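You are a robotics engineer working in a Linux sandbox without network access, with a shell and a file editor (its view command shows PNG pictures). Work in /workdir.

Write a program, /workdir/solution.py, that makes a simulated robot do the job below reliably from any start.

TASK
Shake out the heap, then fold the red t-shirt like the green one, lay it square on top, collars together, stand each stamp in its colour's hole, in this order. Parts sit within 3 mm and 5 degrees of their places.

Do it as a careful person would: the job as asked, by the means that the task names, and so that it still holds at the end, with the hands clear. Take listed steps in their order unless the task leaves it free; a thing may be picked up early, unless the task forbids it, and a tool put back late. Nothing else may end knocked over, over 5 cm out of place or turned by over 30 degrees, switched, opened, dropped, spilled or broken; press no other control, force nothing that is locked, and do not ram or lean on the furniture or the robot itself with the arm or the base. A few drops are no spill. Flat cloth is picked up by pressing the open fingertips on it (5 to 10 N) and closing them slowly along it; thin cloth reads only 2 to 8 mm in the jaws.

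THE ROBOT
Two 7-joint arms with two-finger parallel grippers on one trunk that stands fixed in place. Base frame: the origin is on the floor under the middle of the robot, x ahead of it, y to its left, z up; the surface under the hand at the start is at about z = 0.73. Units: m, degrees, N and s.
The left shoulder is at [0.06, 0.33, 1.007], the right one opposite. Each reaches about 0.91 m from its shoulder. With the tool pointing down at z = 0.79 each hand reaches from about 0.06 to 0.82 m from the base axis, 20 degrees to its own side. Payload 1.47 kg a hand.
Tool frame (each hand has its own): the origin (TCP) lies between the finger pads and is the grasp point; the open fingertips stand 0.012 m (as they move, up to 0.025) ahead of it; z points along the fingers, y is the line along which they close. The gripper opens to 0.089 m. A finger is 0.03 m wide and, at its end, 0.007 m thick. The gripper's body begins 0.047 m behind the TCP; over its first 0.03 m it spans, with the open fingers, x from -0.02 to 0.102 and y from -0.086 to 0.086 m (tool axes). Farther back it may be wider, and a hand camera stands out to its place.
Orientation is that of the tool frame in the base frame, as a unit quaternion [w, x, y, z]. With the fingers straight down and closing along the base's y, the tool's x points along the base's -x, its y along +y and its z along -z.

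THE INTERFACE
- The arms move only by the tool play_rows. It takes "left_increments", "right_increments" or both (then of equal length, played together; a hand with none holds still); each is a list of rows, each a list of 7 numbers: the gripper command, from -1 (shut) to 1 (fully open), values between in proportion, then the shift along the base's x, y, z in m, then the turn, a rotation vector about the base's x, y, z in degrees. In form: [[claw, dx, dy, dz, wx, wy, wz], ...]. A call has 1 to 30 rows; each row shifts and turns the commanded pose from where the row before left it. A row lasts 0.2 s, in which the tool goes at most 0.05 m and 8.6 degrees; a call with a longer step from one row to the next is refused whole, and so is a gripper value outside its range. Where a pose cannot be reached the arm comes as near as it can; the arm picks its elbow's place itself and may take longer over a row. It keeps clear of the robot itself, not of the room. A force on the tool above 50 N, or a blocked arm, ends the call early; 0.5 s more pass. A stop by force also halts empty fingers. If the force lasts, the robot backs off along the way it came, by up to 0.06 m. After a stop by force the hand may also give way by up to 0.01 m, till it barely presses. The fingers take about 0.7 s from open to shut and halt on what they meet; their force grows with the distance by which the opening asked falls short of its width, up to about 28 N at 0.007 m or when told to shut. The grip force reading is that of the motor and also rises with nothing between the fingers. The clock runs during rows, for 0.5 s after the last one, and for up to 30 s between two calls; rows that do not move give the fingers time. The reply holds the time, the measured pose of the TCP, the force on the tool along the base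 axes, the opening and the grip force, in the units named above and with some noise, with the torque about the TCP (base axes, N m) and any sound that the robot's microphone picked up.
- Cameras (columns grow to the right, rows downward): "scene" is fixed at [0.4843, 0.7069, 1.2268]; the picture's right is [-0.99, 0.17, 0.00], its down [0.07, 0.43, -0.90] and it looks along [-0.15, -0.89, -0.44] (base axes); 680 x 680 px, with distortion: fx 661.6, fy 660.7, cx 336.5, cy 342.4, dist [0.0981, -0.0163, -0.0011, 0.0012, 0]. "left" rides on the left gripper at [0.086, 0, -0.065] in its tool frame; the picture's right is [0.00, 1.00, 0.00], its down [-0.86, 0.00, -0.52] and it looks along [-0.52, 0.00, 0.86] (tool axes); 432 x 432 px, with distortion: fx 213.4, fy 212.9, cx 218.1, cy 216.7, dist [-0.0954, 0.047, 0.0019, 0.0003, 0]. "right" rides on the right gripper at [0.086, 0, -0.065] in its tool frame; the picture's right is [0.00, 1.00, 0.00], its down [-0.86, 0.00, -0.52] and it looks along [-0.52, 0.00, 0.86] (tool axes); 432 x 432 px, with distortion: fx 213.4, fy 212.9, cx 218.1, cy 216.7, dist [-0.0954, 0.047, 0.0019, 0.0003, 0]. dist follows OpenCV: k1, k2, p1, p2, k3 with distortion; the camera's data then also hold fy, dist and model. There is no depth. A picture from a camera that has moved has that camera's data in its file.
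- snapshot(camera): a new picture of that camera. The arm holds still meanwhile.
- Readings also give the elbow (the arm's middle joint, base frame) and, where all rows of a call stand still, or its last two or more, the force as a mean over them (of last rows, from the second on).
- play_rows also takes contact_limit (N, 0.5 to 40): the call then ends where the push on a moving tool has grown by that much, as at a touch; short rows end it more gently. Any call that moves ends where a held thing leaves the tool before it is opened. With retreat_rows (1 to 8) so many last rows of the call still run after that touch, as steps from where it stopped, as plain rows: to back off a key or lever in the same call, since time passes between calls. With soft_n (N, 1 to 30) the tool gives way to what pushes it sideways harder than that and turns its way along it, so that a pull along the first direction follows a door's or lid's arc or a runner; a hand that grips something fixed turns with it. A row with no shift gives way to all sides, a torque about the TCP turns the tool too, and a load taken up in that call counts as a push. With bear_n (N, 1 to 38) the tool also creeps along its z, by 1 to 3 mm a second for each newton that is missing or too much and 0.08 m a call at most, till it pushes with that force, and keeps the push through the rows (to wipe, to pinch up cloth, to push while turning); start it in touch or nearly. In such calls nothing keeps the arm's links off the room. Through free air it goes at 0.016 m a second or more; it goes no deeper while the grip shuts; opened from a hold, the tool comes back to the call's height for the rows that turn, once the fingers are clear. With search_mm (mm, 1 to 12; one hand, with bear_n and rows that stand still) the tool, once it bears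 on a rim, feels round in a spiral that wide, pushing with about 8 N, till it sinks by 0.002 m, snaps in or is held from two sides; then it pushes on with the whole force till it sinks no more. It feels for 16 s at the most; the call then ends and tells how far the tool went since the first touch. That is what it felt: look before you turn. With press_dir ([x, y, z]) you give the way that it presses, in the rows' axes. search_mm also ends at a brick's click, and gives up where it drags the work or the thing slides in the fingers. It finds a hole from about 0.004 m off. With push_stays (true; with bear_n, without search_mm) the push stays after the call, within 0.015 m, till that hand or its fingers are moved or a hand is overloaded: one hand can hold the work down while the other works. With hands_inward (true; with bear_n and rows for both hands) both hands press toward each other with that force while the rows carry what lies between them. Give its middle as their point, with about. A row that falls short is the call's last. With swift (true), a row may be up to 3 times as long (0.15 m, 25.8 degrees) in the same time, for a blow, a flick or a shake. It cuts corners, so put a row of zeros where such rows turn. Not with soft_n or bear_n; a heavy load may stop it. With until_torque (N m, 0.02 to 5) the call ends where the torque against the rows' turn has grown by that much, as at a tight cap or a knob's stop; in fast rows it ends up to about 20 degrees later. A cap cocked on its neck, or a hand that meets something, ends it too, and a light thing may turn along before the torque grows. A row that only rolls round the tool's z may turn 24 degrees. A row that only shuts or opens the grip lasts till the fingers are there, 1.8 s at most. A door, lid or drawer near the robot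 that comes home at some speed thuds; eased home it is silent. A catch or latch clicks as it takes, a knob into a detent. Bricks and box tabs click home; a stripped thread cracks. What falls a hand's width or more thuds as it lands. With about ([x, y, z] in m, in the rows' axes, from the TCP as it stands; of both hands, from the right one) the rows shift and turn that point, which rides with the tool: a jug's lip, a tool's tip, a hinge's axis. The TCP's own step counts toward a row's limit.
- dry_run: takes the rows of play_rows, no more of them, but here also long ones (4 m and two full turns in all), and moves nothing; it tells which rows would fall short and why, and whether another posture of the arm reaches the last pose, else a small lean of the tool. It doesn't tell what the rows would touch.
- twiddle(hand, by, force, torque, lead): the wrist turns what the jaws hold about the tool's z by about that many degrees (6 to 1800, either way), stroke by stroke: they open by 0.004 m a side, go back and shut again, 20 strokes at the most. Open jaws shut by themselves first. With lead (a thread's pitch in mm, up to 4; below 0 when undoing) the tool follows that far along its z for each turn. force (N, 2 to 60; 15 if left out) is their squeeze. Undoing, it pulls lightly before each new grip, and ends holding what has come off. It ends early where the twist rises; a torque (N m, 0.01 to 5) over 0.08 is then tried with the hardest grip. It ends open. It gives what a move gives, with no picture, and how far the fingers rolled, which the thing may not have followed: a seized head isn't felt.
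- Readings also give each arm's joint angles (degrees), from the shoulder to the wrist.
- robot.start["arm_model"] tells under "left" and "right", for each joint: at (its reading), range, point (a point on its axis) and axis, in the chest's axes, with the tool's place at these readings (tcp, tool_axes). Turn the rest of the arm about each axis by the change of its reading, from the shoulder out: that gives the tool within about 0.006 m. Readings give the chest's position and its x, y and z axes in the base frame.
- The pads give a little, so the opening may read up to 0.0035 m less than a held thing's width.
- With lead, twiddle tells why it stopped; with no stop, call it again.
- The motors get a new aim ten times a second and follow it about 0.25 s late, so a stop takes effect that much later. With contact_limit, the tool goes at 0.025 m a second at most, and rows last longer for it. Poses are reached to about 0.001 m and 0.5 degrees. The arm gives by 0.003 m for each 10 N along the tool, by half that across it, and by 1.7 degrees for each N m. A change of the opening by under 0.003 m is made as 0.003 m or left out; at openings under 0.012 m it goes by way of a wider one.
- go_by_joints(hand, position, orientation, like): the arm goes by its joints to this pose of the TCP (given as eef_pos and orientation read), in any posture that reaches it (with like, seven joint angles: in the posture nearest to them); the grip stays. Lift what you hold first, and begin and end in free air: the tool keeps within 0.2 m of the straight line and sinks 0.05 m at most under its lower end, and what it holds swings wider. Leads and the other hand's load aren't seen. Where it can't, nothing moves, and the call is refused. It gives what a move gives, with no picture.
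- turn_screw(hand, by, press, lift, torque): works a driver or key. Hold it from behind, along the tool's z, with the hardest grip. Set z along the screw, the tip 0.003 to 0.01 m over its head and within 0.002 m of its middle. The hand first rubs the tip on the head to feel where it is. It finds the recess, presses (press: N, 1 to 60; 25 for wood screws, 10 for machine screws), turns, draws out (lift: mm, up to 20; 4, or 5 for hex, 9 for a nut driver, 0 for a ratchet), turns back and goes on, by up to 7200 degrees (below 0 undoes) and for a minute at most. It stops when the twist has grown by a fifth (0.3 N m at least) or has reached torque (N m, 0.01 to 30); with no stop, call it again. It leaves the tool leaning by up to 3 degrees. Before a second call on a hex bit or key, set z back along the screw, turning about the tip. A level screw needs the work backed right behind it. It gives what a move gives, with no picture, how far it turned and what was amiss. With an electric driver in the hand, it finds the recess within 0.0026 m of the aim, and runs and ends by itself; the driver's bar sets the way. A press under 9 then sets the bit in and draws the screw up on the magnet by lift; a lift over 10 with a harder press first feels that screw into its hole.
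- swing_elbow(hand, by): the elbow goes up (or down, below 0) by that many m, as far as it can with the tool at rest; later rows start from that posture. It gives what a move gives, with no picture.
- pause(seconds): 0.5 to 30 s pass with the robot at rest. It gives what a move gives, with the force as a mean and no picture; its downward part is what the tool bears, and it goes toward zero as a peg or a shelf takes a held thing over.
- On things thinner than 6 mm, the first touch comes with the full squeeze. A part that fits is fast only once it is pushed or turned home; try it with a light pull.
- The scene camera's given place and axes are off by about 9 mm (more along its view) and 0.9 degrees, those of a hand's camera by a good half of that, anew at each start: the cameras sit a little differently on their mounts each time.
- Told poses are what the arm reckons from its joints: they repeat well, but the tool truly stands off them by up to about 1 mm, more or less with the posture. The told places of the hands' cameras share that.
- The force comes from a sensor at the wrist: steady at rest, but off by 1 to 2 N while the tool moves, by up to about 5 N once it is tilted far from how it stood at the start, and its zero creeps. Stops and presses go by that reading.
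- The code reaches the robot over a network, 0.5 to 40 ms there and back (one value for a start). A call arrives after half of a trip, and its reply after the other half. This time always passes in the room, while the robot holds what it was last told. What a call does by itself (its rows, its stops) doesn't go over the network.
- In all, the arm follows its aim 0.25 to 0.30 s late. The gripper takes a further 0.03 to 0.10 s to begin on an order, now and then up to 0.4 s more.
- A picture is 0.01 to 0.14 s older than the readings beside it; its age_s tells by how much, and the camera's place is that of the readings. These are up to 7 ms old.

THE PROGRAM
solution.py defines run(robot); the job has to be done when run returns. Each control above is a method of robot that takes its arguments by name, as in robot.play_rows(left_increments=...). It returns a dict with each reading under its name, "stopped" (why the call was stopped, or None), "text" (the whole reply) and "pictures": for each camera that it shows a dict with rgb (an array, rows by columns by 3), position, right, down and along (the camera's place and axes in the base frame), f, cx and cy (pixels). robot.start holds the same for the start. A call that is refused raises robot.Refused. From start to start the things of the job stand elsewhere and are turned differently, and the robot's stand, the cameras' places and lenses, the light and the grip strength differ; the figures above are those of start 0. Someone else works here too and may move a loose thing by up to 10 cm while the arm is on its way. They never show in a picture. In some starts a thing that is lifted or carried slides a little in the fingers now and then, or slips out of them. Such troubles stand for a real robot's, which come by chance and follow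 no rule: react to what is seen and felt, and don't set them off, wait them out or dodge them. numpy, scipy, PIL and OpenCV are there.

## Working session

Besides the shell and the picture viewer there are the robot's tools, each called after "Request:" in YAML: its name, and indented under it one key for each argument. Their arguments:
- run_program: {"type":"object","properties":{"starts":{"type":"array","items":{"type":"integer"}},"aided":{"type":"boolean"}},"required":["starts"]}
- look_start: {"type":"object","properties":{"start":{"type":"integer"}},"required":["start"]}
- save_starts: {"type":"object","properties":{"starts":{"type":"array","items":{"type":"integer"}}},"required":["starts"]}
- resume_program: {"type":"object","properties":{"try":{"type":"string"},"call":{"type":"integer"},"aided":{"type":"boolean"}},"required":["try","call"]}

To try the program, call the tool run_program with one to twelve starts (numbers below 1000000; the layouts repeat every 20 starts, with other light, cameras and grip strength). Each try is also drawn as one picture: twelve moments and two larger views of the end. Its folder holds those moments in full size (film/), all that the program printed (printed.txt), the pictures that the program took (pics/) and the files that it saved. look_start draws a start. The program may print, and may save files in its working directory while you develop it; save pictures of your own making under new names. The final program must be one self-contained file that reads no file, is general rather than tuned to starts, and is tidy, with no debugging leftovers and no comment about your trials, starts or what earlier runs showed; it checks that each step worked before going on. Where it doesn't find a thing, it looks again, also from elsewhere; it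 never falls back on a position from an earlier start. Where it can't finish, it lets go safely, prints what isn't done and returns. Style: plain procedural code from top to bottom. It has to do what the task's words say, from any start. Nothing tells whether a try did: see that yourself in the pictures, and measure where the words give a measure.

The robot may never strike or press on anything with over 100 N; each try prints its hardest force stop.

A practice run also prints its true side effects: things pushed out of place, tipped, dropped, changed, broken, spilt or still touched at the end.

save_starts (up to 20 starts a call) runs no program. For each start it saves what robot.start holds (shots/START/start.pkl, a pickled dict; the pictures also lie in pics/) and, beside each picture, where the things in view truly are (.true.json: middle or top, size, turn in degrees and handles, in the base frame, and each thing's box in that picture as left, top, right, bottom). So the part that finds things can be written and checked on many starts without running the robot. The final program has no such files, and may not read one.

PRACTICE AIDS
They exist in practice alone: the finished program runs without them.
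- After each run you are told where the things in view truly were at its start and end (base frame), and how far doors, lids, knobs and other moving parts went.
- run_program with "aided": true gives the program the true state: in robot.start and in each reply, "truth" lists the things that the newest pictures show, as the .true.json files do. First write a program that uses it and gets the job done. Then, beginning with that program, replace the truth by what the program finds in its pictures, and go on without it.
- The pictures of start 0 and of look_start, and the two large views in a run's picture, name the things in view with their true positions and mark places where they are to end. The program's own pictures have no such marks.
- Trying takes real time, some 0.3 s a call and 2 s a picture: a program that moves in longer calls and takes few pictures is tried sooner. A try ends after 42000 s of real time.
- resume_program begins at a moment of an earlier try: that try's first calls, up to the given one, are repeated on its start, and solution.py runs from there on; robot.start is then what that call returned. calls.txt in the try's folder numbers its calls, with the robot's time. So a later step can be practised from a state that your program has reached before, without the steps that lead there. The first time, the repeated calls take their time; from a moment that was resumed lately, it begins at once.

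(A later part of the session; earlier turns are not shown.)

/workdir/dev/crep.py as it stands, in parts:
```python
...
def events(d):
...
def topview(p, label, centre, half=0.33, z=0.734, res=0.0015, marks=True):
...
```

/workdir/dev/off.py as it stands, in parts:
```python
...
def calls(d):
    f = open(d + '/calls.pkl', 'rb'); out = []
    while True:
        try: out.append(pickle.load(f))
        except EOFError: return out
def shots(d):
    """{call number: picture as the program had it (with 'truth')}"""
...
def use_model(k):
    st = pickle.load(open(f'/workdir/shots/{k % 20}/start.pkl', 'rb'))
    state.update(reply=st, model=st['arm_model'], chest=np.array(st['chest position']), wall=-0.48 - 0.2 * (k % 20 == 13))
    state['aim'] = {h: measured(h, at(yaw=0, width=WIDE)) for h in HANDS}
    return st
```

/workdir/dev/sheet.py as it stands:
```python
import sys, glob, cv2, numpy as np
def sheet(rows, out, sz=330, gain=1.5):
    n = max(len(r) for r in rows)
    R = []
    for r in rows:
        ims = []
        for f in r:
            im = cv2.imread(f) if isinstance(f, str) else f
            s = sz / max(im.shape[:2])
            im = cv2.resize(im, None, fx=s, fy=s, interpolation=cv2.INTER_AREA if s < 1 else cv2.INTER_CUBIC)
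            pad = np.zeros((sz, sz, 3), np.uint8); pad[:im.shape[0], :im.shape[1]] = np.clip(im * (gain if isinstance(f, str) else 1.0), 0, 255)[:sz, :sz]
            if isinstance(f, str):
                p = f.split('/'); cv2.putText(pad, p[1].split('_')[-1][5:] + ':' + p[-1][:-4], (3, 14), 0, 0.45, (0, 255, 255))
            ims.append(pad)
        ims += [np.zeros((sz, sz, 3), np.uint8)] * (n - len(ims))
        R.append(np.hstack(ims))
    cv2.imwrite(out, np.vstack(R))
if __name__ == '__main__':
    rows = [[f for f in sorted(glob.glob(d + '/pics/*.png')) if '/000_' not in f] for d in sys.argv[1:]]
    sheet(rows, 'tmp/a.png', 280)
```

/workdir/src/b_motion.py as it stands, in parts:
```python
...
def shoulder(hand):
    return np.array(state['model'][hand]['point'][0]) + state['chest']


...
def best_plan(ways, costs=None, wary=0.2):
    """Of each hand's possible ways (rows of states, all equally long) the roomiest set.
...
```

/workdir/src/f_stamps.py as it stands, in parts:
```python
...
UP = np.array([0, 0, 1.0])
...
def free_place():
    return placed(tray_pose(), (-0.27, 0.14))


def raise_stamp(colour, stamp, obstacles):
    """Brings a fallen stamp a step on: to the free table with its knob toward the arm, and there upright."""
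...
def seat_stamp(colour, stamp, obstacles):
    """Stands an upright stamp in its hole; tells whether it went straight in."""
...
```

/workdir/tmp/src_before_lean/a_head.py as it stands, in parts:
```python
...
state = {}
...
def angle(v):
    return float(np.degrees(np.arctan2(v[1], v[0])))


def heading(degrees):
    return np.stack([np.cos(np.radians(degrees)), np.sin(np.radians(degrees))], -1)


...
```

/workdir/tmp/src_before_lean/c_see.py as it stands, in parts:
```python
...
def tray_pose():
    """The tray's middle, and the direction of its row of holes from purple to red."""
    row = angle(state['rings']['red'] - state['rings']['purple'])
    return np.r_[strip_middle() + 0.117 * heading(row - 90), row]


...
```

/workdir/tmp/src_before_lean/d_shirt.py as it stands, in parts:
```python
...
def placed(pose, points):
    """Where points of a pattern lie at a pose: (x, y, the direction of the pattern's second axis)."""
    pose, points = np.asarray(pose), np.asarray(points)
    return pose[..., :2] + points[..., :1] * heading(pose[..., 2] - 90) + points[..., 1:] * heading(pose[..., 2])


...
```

```bash
cd /workdir; cat > tmp/k8.py <<'E'
import sys; sys.path.insert(0,'/workdir/dev')
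import off
from off import *
C=calls('runs/025_start145'); use_model(145); state.update({k:v for k,v in C[322][3].items()}); state['reply']=dict(C[314][2])
def take(colour,stamp,ways,costs):
    costs=[c+2e-5*abs(w[-1,3]-w[0,3]) for w,c in zip(ways,costs)]; out=[]
    for wary in (0.2,0.34):
        room,plan=best_plan({'right':ways},{'right':costs},wary); w=plan['right'][0]
        out.append('room %.3f yaw %4.0f -> %4.0f tilt %3.0f w %.3f'%(room,w[2,3],w[-1,3],w[2,4:6]@heading(w[2,3]),w[1,6]))
    print(colour,np.round(stamp[0],2),round(angle(stamp[1])),*out,sep=' | ',flush=True)
off.take_stamp=take; none=np.zeros((0,2))
free=free_place(); inward=angle(shoulder('right')[:2]-free)+25
for d,a in (((0,0),0),((0.03,0.02),20),((-0.03,-0.02),-20),((0.0,0.04),-25),((-0.04,0.03),25)):
    raise_stamp('blue',(free+d,np.r_[heading(inward+a),0]),none)
for p in ((0.25,-0.03),(0.3,0.05),(0.22,0.02),(0.4,-0.06),(0.65,-0.42),(0.75,-0.2),(0.55,-0.4)):
    for a in (0,70,140,210):
        raise_stamp('red',(np.array(p),np.r_[heading(a),0]),none)
for spot in ((-0.27, 0.06), (-0.35, 0.07), (-0.23, -0.02)):
    for c in ('purple','blue','red'): seat_stamp(c,(placed(tray_pose(),spot),UP),none)
E
timeout 570 python3 tmp/k8.py
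```

```text
blue | [0.51 0.03] | -116 | room 0.010 yaw -116 -> -206 tilt -60 w 0.040 | room 0.010 yaw -116 -> -206 tilt -60 w 0.040
blue | [0.54 0.05] | -96 | room 0.010 yaw  -96 -> -216 tilt -60 w 0.040 | room 0.010 yaw  -96 -> -216 tilt -60 w 0.040
blue | [0.48 0.01] | -136 | room 0.010 yaw -136 ->   14 tilt -60 w 0.040 | room 0.010 yaw -136 ->   14 tilt -60 w 0.040
blue | [0.51 0.07] | -141 | room 0.010 yaw -141 -> -171 tilt -60 w 0.040 | room 0.010 yaw -141 -> -171 tilt -60 w 0.040
blue | [0.47 0.06] | -91 | room 0.010 yaw  -91 -> -181 tilt -60 w 0.040 | room 0.010 yaw  -91 -> -181 tilt -60 w 0.040
red | [ 0.25 -0.03] | 0 | room 0.023 yaw    0 -> -116 tilt -15 w 0.036 | room 0.023 yaw    0 -> -116 tilt -15 w 0.036
red | [ 0.25 -0.03] | 70 | room 0.028 yaw   70 ->  244 tilt   0 w 0.036 | room 0.028 yaw   70 ->  244 tilt   0 w 0.036
red | [ 0.25 -0.03] | 140 | room 0.025 yaw  140 ->  244 tilt   0 w 0.036 | room 0.018 yaw  140 ->  244 tilt   0 w 0.036
red | [ 0.25 -0.03] | -150 | room 0.027 yaw -150 -> -116 tilt -15 w 0.036 | room 0.027 yaw -150 -> -116 tilt -15 w 0.036
red | [0.3  0.05] | 0 | room 0.039 yaw  180 ->   64 tilt   0 w 0.036 | room 0.039 yaw  180 ->   64 tilt   0 w 0.036
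red | [0.3  0.05] | 70 | room 0.038 yaw  160 ->  334 tilt   0 w 0.072 | room 0.038 yaw  160 ->  334 tilt   0 w 0.072
red | [0.3  0.05] | 140 | room 0.038 yaw  140 ->  244 tilt -15 w 0.036 | room 0.038 yaw  140 ->  244 tilt -15 w 0.036
red | [0.3  0.05] | -150 | room 0.039 yaw -150 -> -116 tilt   0 w 0.036 | room 0.039 yaw -150 -> -116 tilt   0 w 0.036
red | [0.22 0.02] | 0 | room 0.023 yaw    0 -> -116 tilt -15 w 0.036 | room 0.018 yaw  180 ->   64 tilt  15 w 0.036
red | [0.22 0.02] | 70 | room 0.024 yaw   70 ->  244 tilt -15 w 0.036 | room 0.020 yaw   70 ->  244 tilt   0 w 0.036
red | [0.22 0.02] | 140 | room 0.029 yaw  140 ->  244 tilt   0 w 0.036 | room 0.023 yaw  140 ->  244 tilt  15 w 0.036
red | [0.22 0.02] | -150 | room 0.029 yaw -150 -> -116 tilt -15 w 0.036 | room 0.028 yaw -150 -> -116 tilt -15 w 0.036
red | [ 0.4  -0.06] | 0 | room 0.039 yaw  -90 -> -206 tilt  15 w 0.072 | room 0.033 yaw  -90 -> -206 tilt  15 w 0.072
red | [ 0.4  -0.06] | 70 | room 0.040 yaw   70 ->  244 tilt   0 w 0.036 | room 0.031 yaw   70 ->  244 tilt   0 w 0.036
red | [ 0.4  -0.06] | 140 | room 0.038 yaw  140 ->  244 tilt -15 w 0.036 | room 0.024 yaw  140 ->  244 tilt   0 w 0.036
red | [ 0.4  -0.06] | -150 | room 0.040 yaw   30 ->   64 tilt  15 w 0.036 | room 0.036 yaw -150 -> -116 tilt  15 w 0.036
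red | [ 0.65 -0.42] | 0 | room 0.031 yaw  -90 -> -206 tilt  15 w 0.072 | room 0.031 yaw  -90 -> -206 tilt  15 w 0.072
red | [ 0.65 -0.42] | 70 | room -0.015 yaw  160 ->  334 tilt -15 w 0.072 | room -0.015 yaw  160 ->  334 tilt -15 w 0.072
red | [ 0.65 -0.42] | 140 | room 0.023 yaw  230 ->  334 tilt  15 w 0.072 | room 0.023 yaw  230 ->  334 tilt  15 w 0.072
red | [ 0.65 -0.42] | -150 | room 0.031 yaw  -60 ->  -26 tilt  15 w 0.072 | room 0.031 yaw  -60 ->  -26 tilt  15 w 0.072
red | [ 0.75 -0.2 ] | 0 | room 0.037 yaw  180 ->   64 tilt -15 w 0.036 | room 0.037 yaw  180 ->   64 tilt -15 w 0.036
red | [ 0.75 -0.2 ] | 70 | room 0.033 yaw  160 ->  334 tilt -15 w 0.072 | room 0.033 yaw  160 ->  334 tilt -15 w 0.072
red | [ 0.75 -0.2 ] | 140 | room 0.037 yaw   50 ->  154 tilt  15 w 0.072 | room 0.037 yaw   50 ->  154 tilt  15 w 0.072
red | [ 0.75 -0.2 ] | -150 | room 0.038 yaw   30 ->   64 tilt  15 w 0.036 | room 0.038 yaw   30 ->   64 tilt  15 w 0.036
red | [ 0.55 -0.4 ] | 0 | room 0.008 yaw  180 ->   64 tilt   0 w 0.036 | room 0.008 yaw  180 ->   64 tilt   0 w 0.036
red | [ 0.55 -0.4 ] | 70 | room 0.006 yaw  160 ->  334 tilt -15 w 0.072 | room 0.006 yaw  160 ->  334 tilt -15 w 0.072
red | [ 0.55 -0.4 ] | 140 | room 0.040 yaw  230 ->  334 tilt  15 w 0.072 | room 0.040 yaw  230 ->  334 tilt  15 w 0.072
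red | [ 0.55 -0.4 ] | -150 | room 0.039 yaw  -60 ->  -26 tilt  15 w 0.072 | room 0.026 yaw -150 -> -116 tilt  15 w 0.036
purple | [0.43 0.03] | 0 | room 0.023 yaw  165 ->  180 tilt  12 w 0.044 | room 0.023 yaw  165 ->  180 tilt  12 w 0.044
blue | [0.43 0.03] | 0 | room 0.022 yaw  135 ->  180 tilt   0 w 0.044 | room 0.022 yaw  135 ->  180 tilt   0 w 0.044
red | [0.43 0.03] | 0 | room 0.040 yaw  180 ->  180 tilt   0 w 0.044 | room 0.040 yaw  180 ->  180 tilt   0 w 0.044
purple | [0.44 0.11] | 0 | room 0.024 yaw  120 ->  180 tilt  12 w 0.044 | room 0.024 yaw  120 ->  180 tilt  12 w 0.044
blue | [0.44 0.11] | 0 | room 0.024 yaw  195 ->  180 tilt   0 w 0.044 | room 0.023 yaw  195 ->  180 tilt   0 w 0.044
red | [0.44 0.11] | 0 | room 0.040 yaw  180 ->  180 tilt   0 w 0.044 | room 0.040 yaw  120 ->  180 tilt   0 w 0.044
purple | [ 0.35 -0.01] | 0 | room 0.038 yaw  105 ->  180 tilt  12 w 0.044 | room 0.033 yaw  345 ->  180 tilt   0 w 0.044
blue | [ 0.35 -0.01] | 0 | room 0.040 yaw  105 ->  180 tilt   0 w 0.044 | room 0.026 yaw  150 ->  180 tilt -12 w 0.044
red | [ 0.35 -0.01] | 0 | room 0.040 yaw  105 ->  180 tilt   0 w 0.044 | room 0.038 yaw  225 ->  180 tilt  12 w 0.044
```

```bash
cd /workdir; cat > tmp/c51.py <<'E'
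"""c51.py RUN lane first last cols size"""
import sys; sys.path.insert(0,'/workdir/dev')
from crep import *
run,k=sys.argv[1:3]; a,b,cols,size=map(int,sys.argv[3:7])
d=f'runs/{run}_start{k}'; S=shots(d); ev=[e for e in events(d) if e[1].startswith('seen shirt')]
ims=[np.uint8(255*(topview(S[n], f'{i}#{n} ' + lab[11:], (0.49, 0.23), 0.33)[0]/255.)**0.8) for i,(n,lab) in list(enumerate(ev))[a:b]]
sheet([ims[i:i+cols] for i in range(0,len(ims),cols)],'tmp/a.png',size)
E
python3 tmp/c51.py 025 153 4 39 7 260
```

```text
(no output)
```

View /workdir/tmp/a.png

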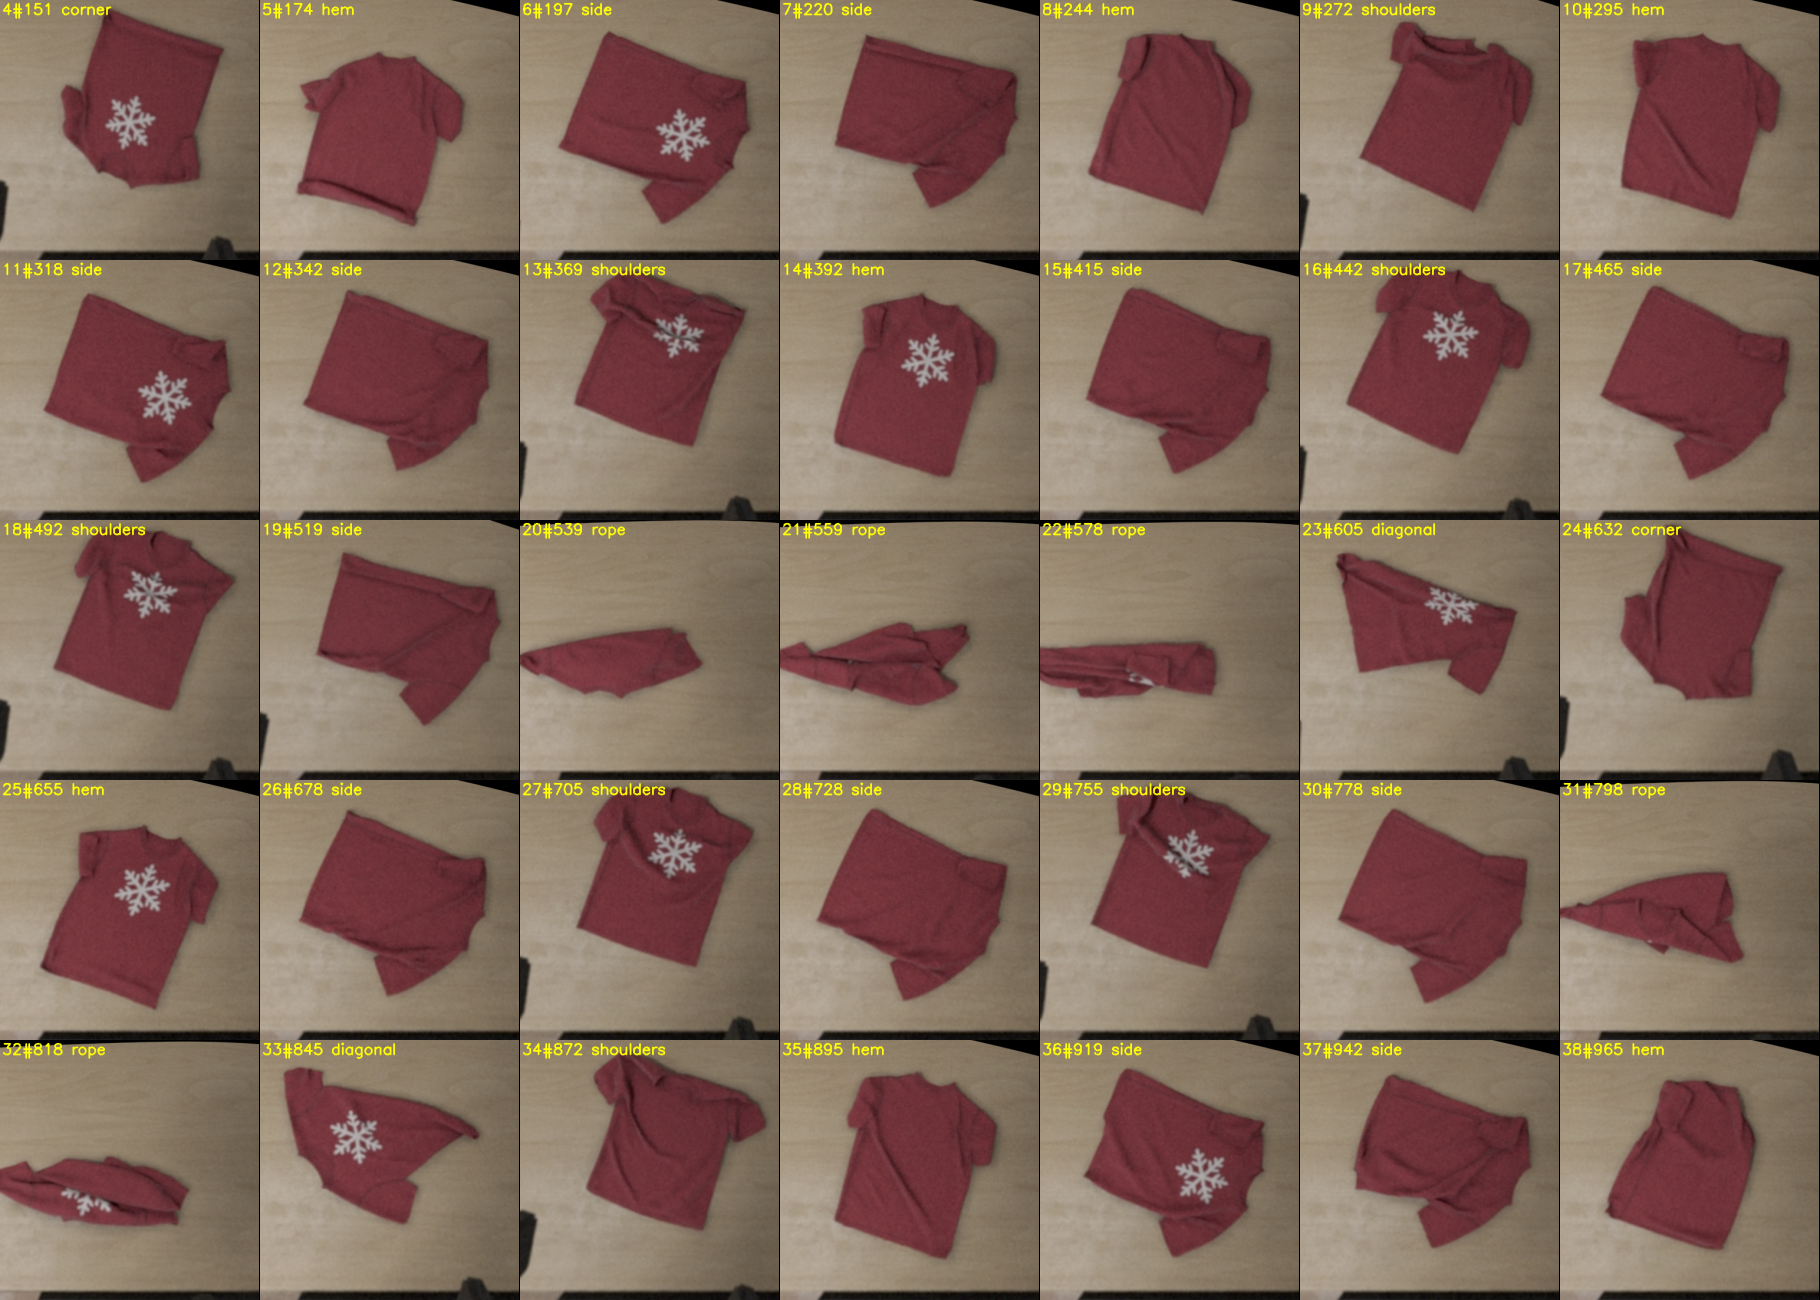

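```bash
cd /workdir; n=$(grep -n "STEP rope False" runs/025_start141/log.txt | head -1 | cut -d: -f1); sed -n "$((n-20)),$((n+75))p" runs/025_start141/log.txt | grep -vE "look |PEEK|SEEN|TRUE|SNAP" | cut -c1-210; python3 tmp/c51.py 025 141 9 17 4 380
```

```text
  * STEP tray True
#292 play_rows n=1 t=469.2 dt=1.1 real=1 | l [0.4401 0.4001 1.1   ] w=0.0884 F=[0.3, -0.1, 0.0] J=[-9, -18, -1, 113, 0, 84, -10]
#293 go_by_joints n=0 t=471.0 dt=1.8 real=1 | l [0.3759 0.1827 1.2241] w=0.0884 F=[-0.8, 0.0, -1.4] J=[5, -31, 12, 106, 9, 90, -8]
#294 play_rows n=2 t=472.8 dt=1.8 real=1 | l [0.3754 0.1811 1.2252] w=0.0884 F=[-0.8, -0.1, -1.4] J=[5, -31, 12, 106, 9, 90, -8]
#296 go_by_joints n=0 t=473.8 dt=1.0 real=1 | l [0.4403 0.4001 1.0997] w=0.0884 F=[0.3, -0.2, 0.1] J=[-8, -17, -2, 112, 0, 85, -10]
  * SHIRT 1 tray area 0.0312 print 870 [  0.3466   0.2128 -76.3957] misfit 0.100242846 hems [] collar False
  * option 0.0393 0.0882 {'left': (array([  0.317 ,   0.0842,   0.757 , -67.0047,   0.    ,  -0.    ,   0.036 ]), array([ 44., -15.,  -0., 147.,   0.,  48., 157.]))}
#297 play_rows n=1 t=476.3 dt=2.5 real=1 | l [0.4399 0.4001 1.1002] w=0.036 F=[0.3, -0.2, 0.2] J=[-8, -17, -2, 113, -1, 85, -10]
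#298 go_by_joints n=0 t=480.3 dt=4.0 real=3 | l [0.3172 0.084  0.8836] w=0.036 F=[0.4, -0.2, 0.1] J=[41, -15, 3, 147, 1, 48, 156]
#299 play_rows n=3 t=481.4 dt=1.1 real=1 | l [0.3172 0.0848 0.8438] w=0.036 F=[0.1, -0.2, 0.0] J=[40, -10, 3, 150, 1, 40, 156]
  * differ left 0.3314
#301 play_rows n=3 t=482.8 dt=1.4 real=1 | l [0.3172 0.0848 0.8438] w=0.04 F=[0.1, -0.2, 0.0] J=[40, -10, 3, 150, 1, 40, 156] | r [ 0.5203 -0.2697  1.12  ] w=0.04 F=[0.1, -0.2, 0.3] J=[5, -2, 3, 94, 0, 88, 7]
#302 play_rows n=2 t=483.7 dt=0.9 real=1 | l [0.317  0.0847 0.87  ] w=0.04 F=[0.4, -0.1, -0.2] J=[40, -14, 3, 148, 1, 45, 155] | r [ 0.5204 -0.2698  1.12  ] w=0.04 F=[0.2, -0.1, 0.5] J=[5, -2, 3, 94, 0, 88, 7]
#303 go_by_joints n=0 t=484.5 dt=0.8 real=0 | r [ 0.5203 -0.2698  1.12  ] w=0.04 F=[0.0, 0.0, 0.3] J=[5, -2, 3, 94, 0, 88, 7]
#304 go_by_joints n=0 t=488.5 dt=4.0 real=2 | l [0.4397 0.3998 1.0999] w=0.04 F=[0.1, -0.3, -0.2] J=[-9, -18, -1, 113, 0, 84, -10]
  * STEP rope False
#305 play_rows n=1 t=489.7 dt=1.2 real=1 | l [0.4397 0.4001 1.1001] w=0.0888 F=[0.2, -0.2, -0.1] J=[-9, -18, -1, 113, 0, 84, -10]
#306 go_by_joints n=0 t=490.7 dt=1.0 real=1 | l [0.3739 0.1797 1.2259] w=0.0888 F=[-0.8, -0.3, -1.4] J=[4, -32, 13, 106, 9, 90, -8]
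#307 play_rows n=2 t=491.6 dt=0.9 real=0 | l [0.3754 0.1812 1.2247] w=0.0888 F=[-0.6, -0.2, -1.5] J=[4, -31, 12, 106, 9, 90, -8]
#309 go_by_joints n=0 t=492.6 dt=1.0 real=1 | l [0.4395 0.4004 1.0992] w=0.0888 F=[0.2, -0.3, -0.1] J=[-8, -18, -2, 113, 0, 85, -10]
  * SHIRT 2 failed area 0.0311 print 868 [  0.3466   0.2124 -76.5345] misfit 0.10032119 hems [] collar False
  * option 0.0393 0.0882 {'left': (array([  0.317 ,   0.0842,   0.757 , -66.9498,   0.    ,  -0.    ,   0.036 ]), array([ 44., -15.,  -0., 147.,   0.,  48., 157.]))}
#310 play_rows n=1 t=495.1 dt=2.5 real=1 | l [0.4395 0.4    1.0994] w=0.036 F=[0.3, -0.1, 0.2] J=[-8, -18, -2, 113, -1, 84, -10]
#311 go_by_joints n=0 t=499.1 dt=4.0 real=2 | l [0.3169 0.0841 0.8838] w=0.036 F=[0.3, 0.1, 0.1] J=[41, -15, 3, 147, 1, 48, 156]
#312 play_rows n=3 t=500.2 dt=1.1 real=1 | l [0.317  0.0844 0.8442] w=0.036 F=[0.3, 0.1, 0.0] J=[40, -10, 3, 150, 1, 40, 156]
  * differ left 0.3254
#314 play_rows n=3 t=501.4 dt=1.2 real=1 | l [0.317  0.0844 0.8441] w=0.04 F=[0.3, 0.0, 0.0] J=[40, -10, 3, 150, 1, 40, 156] | r [ 0.5202 -0.2697  1.1197] w=0.04 F=[0.2, -0.2, 0.5] J=[5, -2, 3, 94, 0, 88, 7]
#315 play_rows n=2 t=502.3 dt=0.9 real=1 | l [0.3166 0.0843 0.8697] w=0.04 F=[0.3, 0.0, -0.3] J=[40, -14, 4, 149, 2, 45, 155] | r [ 0.5202 -0.2698  1.1197] w=0.04 F=[0.3, 0.0, 0.2] J=[5, -2, 3, 94, 0, 88, 7]
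#316 go_by_joints n=0 t=503.1 dt=0.8 real=0 | r [ 0.5202 -0.2697  1.1197] w=0.04 F=[0.2, 0.0, 0.4] J=[5, -2, 3, 94, 0, 88, 7]
#317 go_by_joints n=0 t=507.0 dt=3.9 real=2 | l [0.4397 0.4004 1.1007] w=0.04 F=[0.1, -0.3, -0.1] J=[-9, -18, -1, 113, 0, 85, -10]
  * STEP rope False
#318 play_rows n=1 t=508.2 dt=1.2 real=1 | l [0.4398 0.4002 1.1005] w=0.0888 F=[0.2, 0.0, 0.0] J=[-9, -18, -1, 113, 0, 85, -10]
#319 go_by_joints n=0 t=509.4 dt=1.2 real=1 | l [0.3747 0.1812 1.2255] w=0.0888 F=[-0.8, 0.1, -1.4] J=[4, -31, 12, 106, 9, 90, -8]
#320 play_rows n=2 t=510.3 dt=0.9 real=1 | l [0.375  0.1812 1.2252] w=0.0888 F=[-0.8, -0.1, -1.6] J=[4, -31, 12, 106, 9, 90, -8]
#322 go_by_joints n=0 t=512.1 dt=1.8 real=1 | l [0.4404 0.3994 1.1005] w=0.0888 F=[0.0, 0.1, -0.2] J=[-8, -17, -2, 113, -1, 85, -10]
  * SHIRT 3 failed area 0.0314 print 856 [ 0.3792 -0.002  62.7455] misfit 0.12660195 hems [] collar False
  * option 0.0382 0.087 {'left': (array([  0.3169,   0.0843,   0.757 , -66.4189,   0.    ,  -0.    ,   0.036 ]), array([ 44., -15.,  -0., 147.,   0.,  48., 157.]))}
#323 play_rows n=1 t=515.4 dt=3.3 real=2 | l [0.4399 0.4002 1.1003] w=0.036 F=[0.1, 0.0, -0.1] J=[-8, -18, -2, 113, -1, 85, -10]
#324 go_by_joints n=0 t=519.4 dt=4.0 real=3 | l [0.3168 0.0839 0.884 ] w=0.036 F=[0.2, -0.1, -0.1] J=[41, -15, 3, 147, 1, 48, 156]
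#325 play_rows n=3 t=520.5 dt=1.1 real=1 | l [0.317  0.0843 0.8443] w=0.036 F=[0.1, 0.2, 0.1] J=[40, -10, 3, 150, 1, 40, 156]
  * differ left 0.3314
#327 play_rows n=3 t=522.0 dt=1.5 real=1 | l [0.317  0.0843 0.8443] w=0.04 F=[0.1, 0.2, 0.0] J=[40, -10, 3, 150, 1, 40, 156] | r [ 0.5202 -0.2697  1.1199] w=0.04 F=[0.2, 0.0, 0.5] J=[5, -2, 3, 94, 0, 88, 7]
#328 play_rows n=2 t=522.9 dt=0.9 real=1 | l [0.3169 0.0842 0.8701] w=0.04 F=[0.2, 0.1, 0.0] J=[40, -13, 3, 148, 1, 45, 156] | r [ 0.5203 -0.2697  1.1198] w=0.04 F=[0.4, -0.2, 0.3] J=[5, -2, 3, 94, 0, 88, 7]
#329 go_by_joints n=0 t=523.6 dt=0.7 real=0 | r [ 0.5202 -0.2697  1.1199] w=0.04 F=[0.3, 0.0, 0.3] J=[5, -2, 3, 94, 0, 88, 7]
#330 go_by_joints n=0 t=527.6 dt=4.0 real=2 | l [0.4396 0.4003 1.1005] w=0.04 F=[0.2, -0.3, 0.0] J=[-10, -18, 0, 113, 0, 85, -10]
  * STEP rope False
#331 play_rows n=1 t=528.8 dt=1.2 real=1 | l [0.4397 0.4002 1.1004] w=0.0888 F=[0.3, -0.3, 0.0] J=[-10, -18, 0, 113, 0, 85, -10]
#332 go_by_joints n=0 t=530.0 dt=1.2 real=1 | l [0.3748 0.1811 1.2251] w=0.0888 F=[-0.7, 0.0, -1.5] J=[4, -32, 13, 106, 9, 90, -9]
#333 play_rows n=2 t=530.9 dt=0.9 real=0 | l [0.375  0.1813 1.225 ] w=0.0888 F=[-0.7, -0.1, -1.3] J=[4, -32, 13, 106, 9, 90, -8]
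#335 go_by_joints n=0 t=531.9 dt=1.0 real=1 | l [0.4399 0.4004 1.0998] w=0.0888 F=[0.4, -0.1, -0.6] J=[-9, -17, -2, 113, 0, 85, -10]
  * SHIRT 4 failed area 0.0311 print 857 [  0.3499   0.2033 -76.8236] misfit 0.09854178 hems [] collar False
  * option 0.0359 0.0825 {'left': (array([  0.3185,   0.0831,   0.757 , 117.4471,  -0.    ,   0.    ,   0.036 ]), array([  1., -20.,  42., 147.,  17.,  50., -33.]))}
#336 play_rows n=1 t=534.4 dt=2.5 real=1 | l [0.4394 0.3998 1.1005] w=0.036 F=[0.2, -0.1, -0.2] J=[-9, -18, -1, 113, 0, 85, -10]
#337 go_by_joints n=0 t=536.0 dt=1.6 real=1 | l [0.3186 0.0828 0.8836] w=0.036 F=[0.3, -0.2, 0.0] J=[2, -20, 42, 147, 17, 49, -32]
#338 play_rows n=3 t=537.1 dt=1.1 real=1 | l [0.3182 0.083  0.8447] w=0.036 F=[0.1, 0.0, -0.2] J=[0, -14, 44, 150, 14, 41, -30]
  * differ left 0.2663
#340 play_rows n=4 t=538.5 dt=1.4 real=12 | l [0.3208 0.0824 0.7604] w=0.0364 F=[0.4, 2.2, 9.7] J=[-3, 8, 44, 152, -15, 23, -7]
#341 play_rows n=5 t=540.0 dt=1.5 real=18 | l [0.318  0.0833 0.7684] w=0.0016 F=[0.0, 0.0, 0.0] J=[-4, 5, 47, 152, -9, 24, -12]
#342 play_rows n=11 t=542.9 dt=2.9 real=23 | l [0.4281 0.0324 1.2759] w=0.0016 F=[-0.7, -0.3, -1.7] J=[-2, 4, 45, 63, -4, 103, -21]
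#343 play_rows n=6 t=544.8 dt=1.9 real=17 | l [0.4281 0.0326 1.2767] w=0.0016 F=[-0.6, 0.0, -1.4] J=[-1, 4, 44, 63, -4, 103, -21]
#345 play_rows n=17 t=548.8 dt=4.0 real=33 | l [0.4722 0.559  0.774 ] w=0.0016 F=[0.4, -0.4, 0.0] J=[-34, 19, 5, 128, -3, 33, -89]
#347 play_rows n=4 t=550.3 dt=1.5 real=8 | l [0.472  0.5837 0.7737] w=0.0276 F=[0.6, -0.2, 0.2] J=[-36, 21, 5, 125, -3, 34, -92]
#348 play_rows n=3 t=551.4 dt=1.1 real=1 | l [0.4722 0.5841 0.8705] w=0.0276 F=[0.5, 0.1, -0.3] J=[-37, 10, 5, 122, -1, 48, -93]
#349 go_by_joints n=0 t=553.8 dt=2.4 real=1 | l [0.44   0.4001 1.1004] w=0.0276 F=[0.1, 0.4, -0.5] J=[-10, -18, 0, 113, 0, 84, -10]
  * STEP rope True
#350 play_rows n=1 t=555.0 dt=1.2 real=1 | l [0.44   0.4002 1.1001] w=0.0884 F=[0.4, 0.0, -0.3] J=[-10, -18, 0, 113, 0, 84, -10]
#351 go_by_joints n=0 t=556.8 dt=1.8 real=1 | l [0.3938 0.3412 1.2247] w=0.0884 F=[-0.5, 0.0, -1.4] J=[-2, -33, 0, 108, 0, 90, 0]
#352 play_rows n=2 t=558.5 dt=1.7 real=1 | l [0.3938 0.3412 1.2246] w=0.0884 F=[-0.5, 0.0, -1.5] J=[-2, -33, 0, 108, 0, 90, 0]
#354 go_by_joints n=0 t=560.3 dt=1.8 real=1 | l [0.4395 0.399  1.1006] w=0.0884 F=[0.4, -0.1, 0.0] J=[-10, -18, -1, 113, 0, 85, -10]
```

```bash
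cd /workdir; n=$(grep -n "since the first touch" runs/025_start149/log.txt | head -1 | cut -d: -f1); sed -n "$((n-26)),$((n+14))p" runs/025_start149/log.txt | cut -c1-230; echo; n=$(grep -n "out of reach" runs/025_start143/log.txt | head -1 | cut -d: -f1); sed -n "$((n-14)),$((n+10))p" runs/025_start143/log.txt | cut -c1-260
```

```text
   > stopped in row 8 (right hand): the force on the tool changed by as much as was asked; the commanded pose now lies on the row's line, as far along as the tool got
  * depth -0.0001
#1108 play_rows n=8 t=1792.4 dt=2.7 real=2 | r [ 0.2974 -0.1282  0.8603] w=0.0377 F=[-0.1, -0.3, 0.0] J=[153, 28, -119, 147, 34, 64, 9]
#1109 play_rows n=2 t=1793.3 dt=0.9 real=0 | r [ 0.2972 -0.1283  0.8704] w=0.0377 F=[0.0, -0.5, -0.1] J=[154, 30, -120, 146, 34, 66, 9]
#1110 go_by_joints n=0 t=1796.9 dt=3.6 real=2 | r [ 0.5206 -0.27    1.1207] w=0.0377 F=[-0.1, -0.1, -0.1] J=[23, -2, -15, 94, 0, 88, 8]
  * stamp green (array([ 0.6008, -0.1363]), array([0., 0., 1.])) 0.0333 [  0.6008  -0.1363   0.837  105.      -3.1058  11.5911   0.044 ] [  0.3436  -0.1278   0.786  179.9734 -12.       0.0056   0.044 ] [ 70.  55. -78.  95.  55.  7
#1111 play_rows n=1 t=1799.3 dt=2.4 real=1 | r [ 0.5207 -0.2701  1.1202] w=0.0445 F=[-0.2, -0.2, -0.3] J=[23, -2, -15, 94, 0, 88, 8]
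#1112 go_by_joints n=0 t=1801.2 dt=1.9 real=1 | r [ 0.6113 -0.175   0.8898] w=0.0445 F=[-0.2, -0.4, 0.1] J=[70, 52, -76, 95, 52, 75, 60]
#1113 play_rows n=4 t=1802.5 dt=1.3 real=1 | r [ 0.6112 -0.1748  0.8369] w=0.0445 F=[-0.1, -0.4, 0.0] J=[68, 55, -71, 98, 55, 70, 58]
#1114 SNAP right
  * match green [0.44, 0.35, 0.34]
  * close look (array([ 0.599 , -0.1312]), array([0., 0., 1.]))
#1115 play_rows n=2 t=1803.6 dt=1.1 real=1 | r [ 0.5992 -0.1306  0.8377] w=0.0445 F=[-0.2, -0.4, -0.3] J=[66, 51, -66, 97, 61, 74, 57]
#1116 play_rows n=3 t=1806.3 dt=2.7 real=1 | r [ 0.5991 -0.1314  0.7822] w=0.0445 F=[-0.3, -0.3, -0.2] J=[64, 56, -62, 98, 66, 69, 54]
#1117 play_rows n=1 t=1807.5 dt=1.2 real=1 | r [ 0.5991 -0.1316  0.782 ] w=0.0221 F=[-0.4, -0.5, 0.1] J=[64, 56, -62, 98, 66, 69, 54]
#1118 play_rows n=21 t=1812.2 dt=4.7 real=3 | r [ 0.3434 -0.1275  0.8601] w=0.0221 F=[0.2, -0.4, -0.3] J=[134, 26, -105, 140, 34, 64, 5]
#1119 SNAP right
  * hole [ 0.3436 -0.1278] [ 0.3436 -0.1283]
#1120 play_rows n=3 t=1813.3 dt=1.1 real=1 | r [ 0.3433 -0.128   0.8163] w=0.0221 F=[-0.1, -0.3, -0.2] J=[123, 22, -91, 142, 35, 55, 6]
  * off [-0.0003  0.0003]
#1121 play_rows n=1 t=1814.0 dt=0.7 real=0 | r [ 0.3438 -0.1287  0.8166] w=0.0221 F=[-0.1, -0.2, 0.0] J=[123, 22, -91, 142, 35, 55, 5]
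#1122 play_rows n=1 t=1814.7 dt=0.7 real=0 | r [ 0.3437 -0.1287  0.8165] w=0.0221 F=[-0.1, -0.2, -0.2] J=[123, 22, -91, 142, 35, 55, 5]
#1123 play_rows n=8 t=1816.1 dt=1.4 real=4 | r [ 0.3438 -0.1283  0.8036] w=0.0221 F=[-0.4, -0.5, 0.4] J=[118, 22, -85, 142, 36, 53, 5]
   > stopped in row 4 (right hand): the force on the tool changed by as much as was asked; the commanded pose now lies on the row's line, as far along as the tool got
  * depth 0.0176
#1124 play_rows n=6 t=1830.7 dt=14.6 real=36 | r [ 0.3368 -0.127   0.7848] w=0.0216 F=[-0.2, -0.1, 0.4] J=[113, 21, -78, 144, 38, 49, 4]
   > the right tool went since the first touch: [-0.0073, 0.0011, -0.0185]
   > stopped in row 6 (right hand): it sank and bears again, or is held from two sides; the commanded pose is now the measured one
  * depth -0.0012
#1125 play_rows n=8 t=1833.2 dt=2.5 real=1 | r [ 0.3378 -0.1268  0.8607] w=0.0377 F=[0.2, 0.1, 0.2] J=[137, 25, -107, 141, 33, 63, 7]
#1126 play_rows n=2 t=1834.1 dt=0.9 real=0 | r [ 0.3371 -0.1271  0.87  ] w=0.0377 F=[0.1, -0.1, -0.1] J=[138, 26, -109, 140, 33, 65, 7]
#1127 go_by_joints n=0 t=1837.4 dt=3.3 real=2 | r [ 0.5203 -0.2705  1.1204] w=0.0377 F=[-0.1, -0.2, -0.5] J=[25, -2, -17, 94, 0, 88, 8]
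  * look right [ 0.3667 -0.1284] 0.0397 [  0.3708  -0.1257   1.0954 213.3135   2.507    1.6477   0.0888] [-19. -32.  38. 118.  20.  85. -19.]
#1128 play_rows n=1 t=1838.5 dt=1.1 real=1 | r [ 0.5202 -0.2701  1.1205] w=0.0889 F=[-0.1, -0.3, -0.1] J=[25, -2, -17, 94, -1, 88, 8]
#1129 go_by_joints n=0 t=1840.3 dt=1.8 real=1 | r [ 0.3703 -0.1257  1.0946] w=0.0889 F=[-0.3, -0.6, -0.2] J=[-20, -32, 39, 118, 20, 85, -19]
#1130 play_rows n=2 t=1841.2 dt=0.9 real=0 | r [ 0.3704 -0.1259  1.0955] w=0.0889 F=[-0.3, -0.4, -0.1] J=[-19, -32, 38, 118, 20, 85, -19]
#1131 SNAP right
#1132 go_by_joints n=0 t=1843.5 dt=2.3 real=1 | r [ 0.5194 -0.2694  1.1202] w=0.0889 F=[-0.1, -0.4, 0.0] J=[6, -2, 1, 94, 0, 88, 7]
  * look right [ 0.6063 -0.257 ] 0.0397 [  0.5406  -0.2658   1.065  187.6063  14.868    1.9855   0.0888] [-65. -26.  61. 116.  28.  65. -21.]
#1133 go_by_joints n=0 t=1845.8 dt=2.3 real=1 | r [ 0.5398 -0.2661  1.0648] w=0.0889 F=[0.2, -0.5, -0.2] J=[-62, -24, 59, 116, 26, 64, -19]
#1134 play_rows n=2 t=1847.4 dt=1.6 real=1 | r [ 0.5406 -0.2653  1.0653] w=0.0889 F=[-0.5, -0.3, 0.0] J=[-62, -24, 59, 116, 26, 64, -19]

#794 go_by_joints n=0 t=1329.2 dt=2.4 real=1 | r [0.7153 0.0141 0.888 ] w=0.0364 F=[0.6, 0.8, -0.5] J=[27, 47, 1, 66, -1, 50, 0]
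#795 play_rows n=3 t=1331.2 dt=2.0 real=1 | l [0.7918 0.26   0.8461] w=0.0364 F=[-1.3, 1.3, -0.5] J=[5, 53, -2, 61, 10, 55, 144] | r [0.7158 0.0136 0.8465] w=0.0364 F=[0.4, 1.1, -0.4] J=[27, 50, 1, 69, -1, 45, 0]
#796 SNAP left
  * differ left 0.1065
#797 SNAP right
  * differ right 0.0533
#798 play_rows n=4 t=1333.0 dt=1.8 real=5 | l [0.7931 0.2599 0.7637] w=0.0367 F=[-2.5, 1.9, 5.9] J=[5, 60, -2, 62, 12, 46, 142] | r [0.7159 0.0139 0.7602] w=0.0364 F=[0.5, 0.9, 1.1] J=[27, 58, 1, 69, -1, 36, 0]
#799 play_rows n=1 t=1333.7 dt=0.7 real=5 | r [0.7159 0.0139 0.7598] w=0.0364 F=[0.9, 0.9, 2.5] J=[27, 58, 1, 69, -1, 36, 0]
#800 play_rows n=5 t=1336.0 dt=2.3 real=20 | l [0.7915 0.2606 0.7697] w=0.0041 F=[-1.2, 1.1, -0.5] J=[5, 59, -2, 63, 12, 46, 142] | r [0.7153 0.0139 0.7707] w=0.0024 F=[0.7, 1.1, -0.5] J=[27, 56, 1, 70, -1, 37, 0]
#801 play_rows n=13 t=1339.1 dt=3.1 real=24 | l [0.668  0.3057 1.2091] w=0.0041 F=[-0.5, 1.2, -1.6] J=[9, 16, -9, 62, 3, 82, 144] | r [0.5815 0.0625 1.2099] w=0.002 F=[1.1, 1.2, -1.7] J=[34, 18, 4, 64, -2, 70, 12]
#802 play_rows n=6 t=1341.0 dt=1.9 real=14 | l [0.6744 0.3241 1.2114] w=0.0041 F=[-2.0, -0.7, -0.8] J=[7, 18, -9, 60, 4, 83, 142] | r [0.5751 0.044  1.2127] w=0.0024 F=[1.5, 3.3, -0.6] J=[33, 14, 4, 70, 0, 68, 11]
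   > stopped in row 6 (right hand): the force on the tool changed by as much as was asked; the commanded pose now lies on the row's line, as far along as the tool got
  * stretched 0.2972
#803 play_rows n=15 t=1343.7 dt=2.7 real=19 | l [0.7183 0.3076 1.212 ] w=0.0041 F=[-1.6, -1.1, -0.8] J=[3, 40, -3, 25, 2, 96, 144] | r [0.6221 0.0272 1.2125] w=0.0024 F=[1.4, 2.9, -0.6] J=[30, 22, 3, 58, 1, 72, 7]
   > left hand out of reach, approached as far as the arm can: row 3 (row 3: the arm is stretched; short by 0.003 m and 0.0 degrees)
  * PEEK hang
#804 SNAP scene
#805 play_rows n=3 t=1345.3 dt=1.6 real=10 | r [0.6217 0.0267 1.2119] w=0.0399 F=[0.6, 1.0, -0.6] J=[30, 22, 3, 58, 1, 72, 7]
#806 go_by_joints n=0 t=1346.9 dt=1.6 real=10 | r [ 0.5197 -0.2711  1.1204] w=0.0405 F=[0.7, 1.3, -0.4] J=[15, -2, -7, 94, 0, 88, 8]
#807 play_rows n=2 t=1347.9 dt=1.0 real=6 | l [0.719  0.3083 1.2461] w=0.0041 F=[-0.5, 1.3, -2.8] J=[4, 16, -3, 65, 1, 64, 144]
#808 play_rows n=8 t=1350.8 dt=2.9 real=19 | l [0.4152 0.1537 1.2494] w=0.0036 F=[-1.1, 1.4, -1.5] J=[18, -5, 8, 74, 0, 110, 169]
#809 play_rows n=10 t=1353.5 dt=2.7 real=23 | l [0.4151 0.1533 0.8093] w=0.0036 F=[-0.9, 1.5, -0.1] J=[15, 3, 11, 144, -1, 34, 170]
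#810 play_rows n=3 t=1354.8 dt=1.3 real=14 | l [0.4151 0.1532 0.8083] w=0.0396 F=[-0.7, 1.3, -0.4] J=[15, 3, 11, 144, -1, 34, 170]
#811 play_rows n=3 t=1355.9 dt=1.1 real=9 | l [0.4155 0.1532 0.8688] w=0.0396 F=[-0.9, 1.5, -1.0] J=[15, -6, 11, 141, 1, 45, 168]
#812 go_by_joints n=0 t=1360.2 dt=4.3 real=8 | l [0.4401 0.4002 1.0993] w=0.0396 F=[-1.0, 1.2, -1.2] J=[-9, -18, -1, 113, 0, 84, -10]
```

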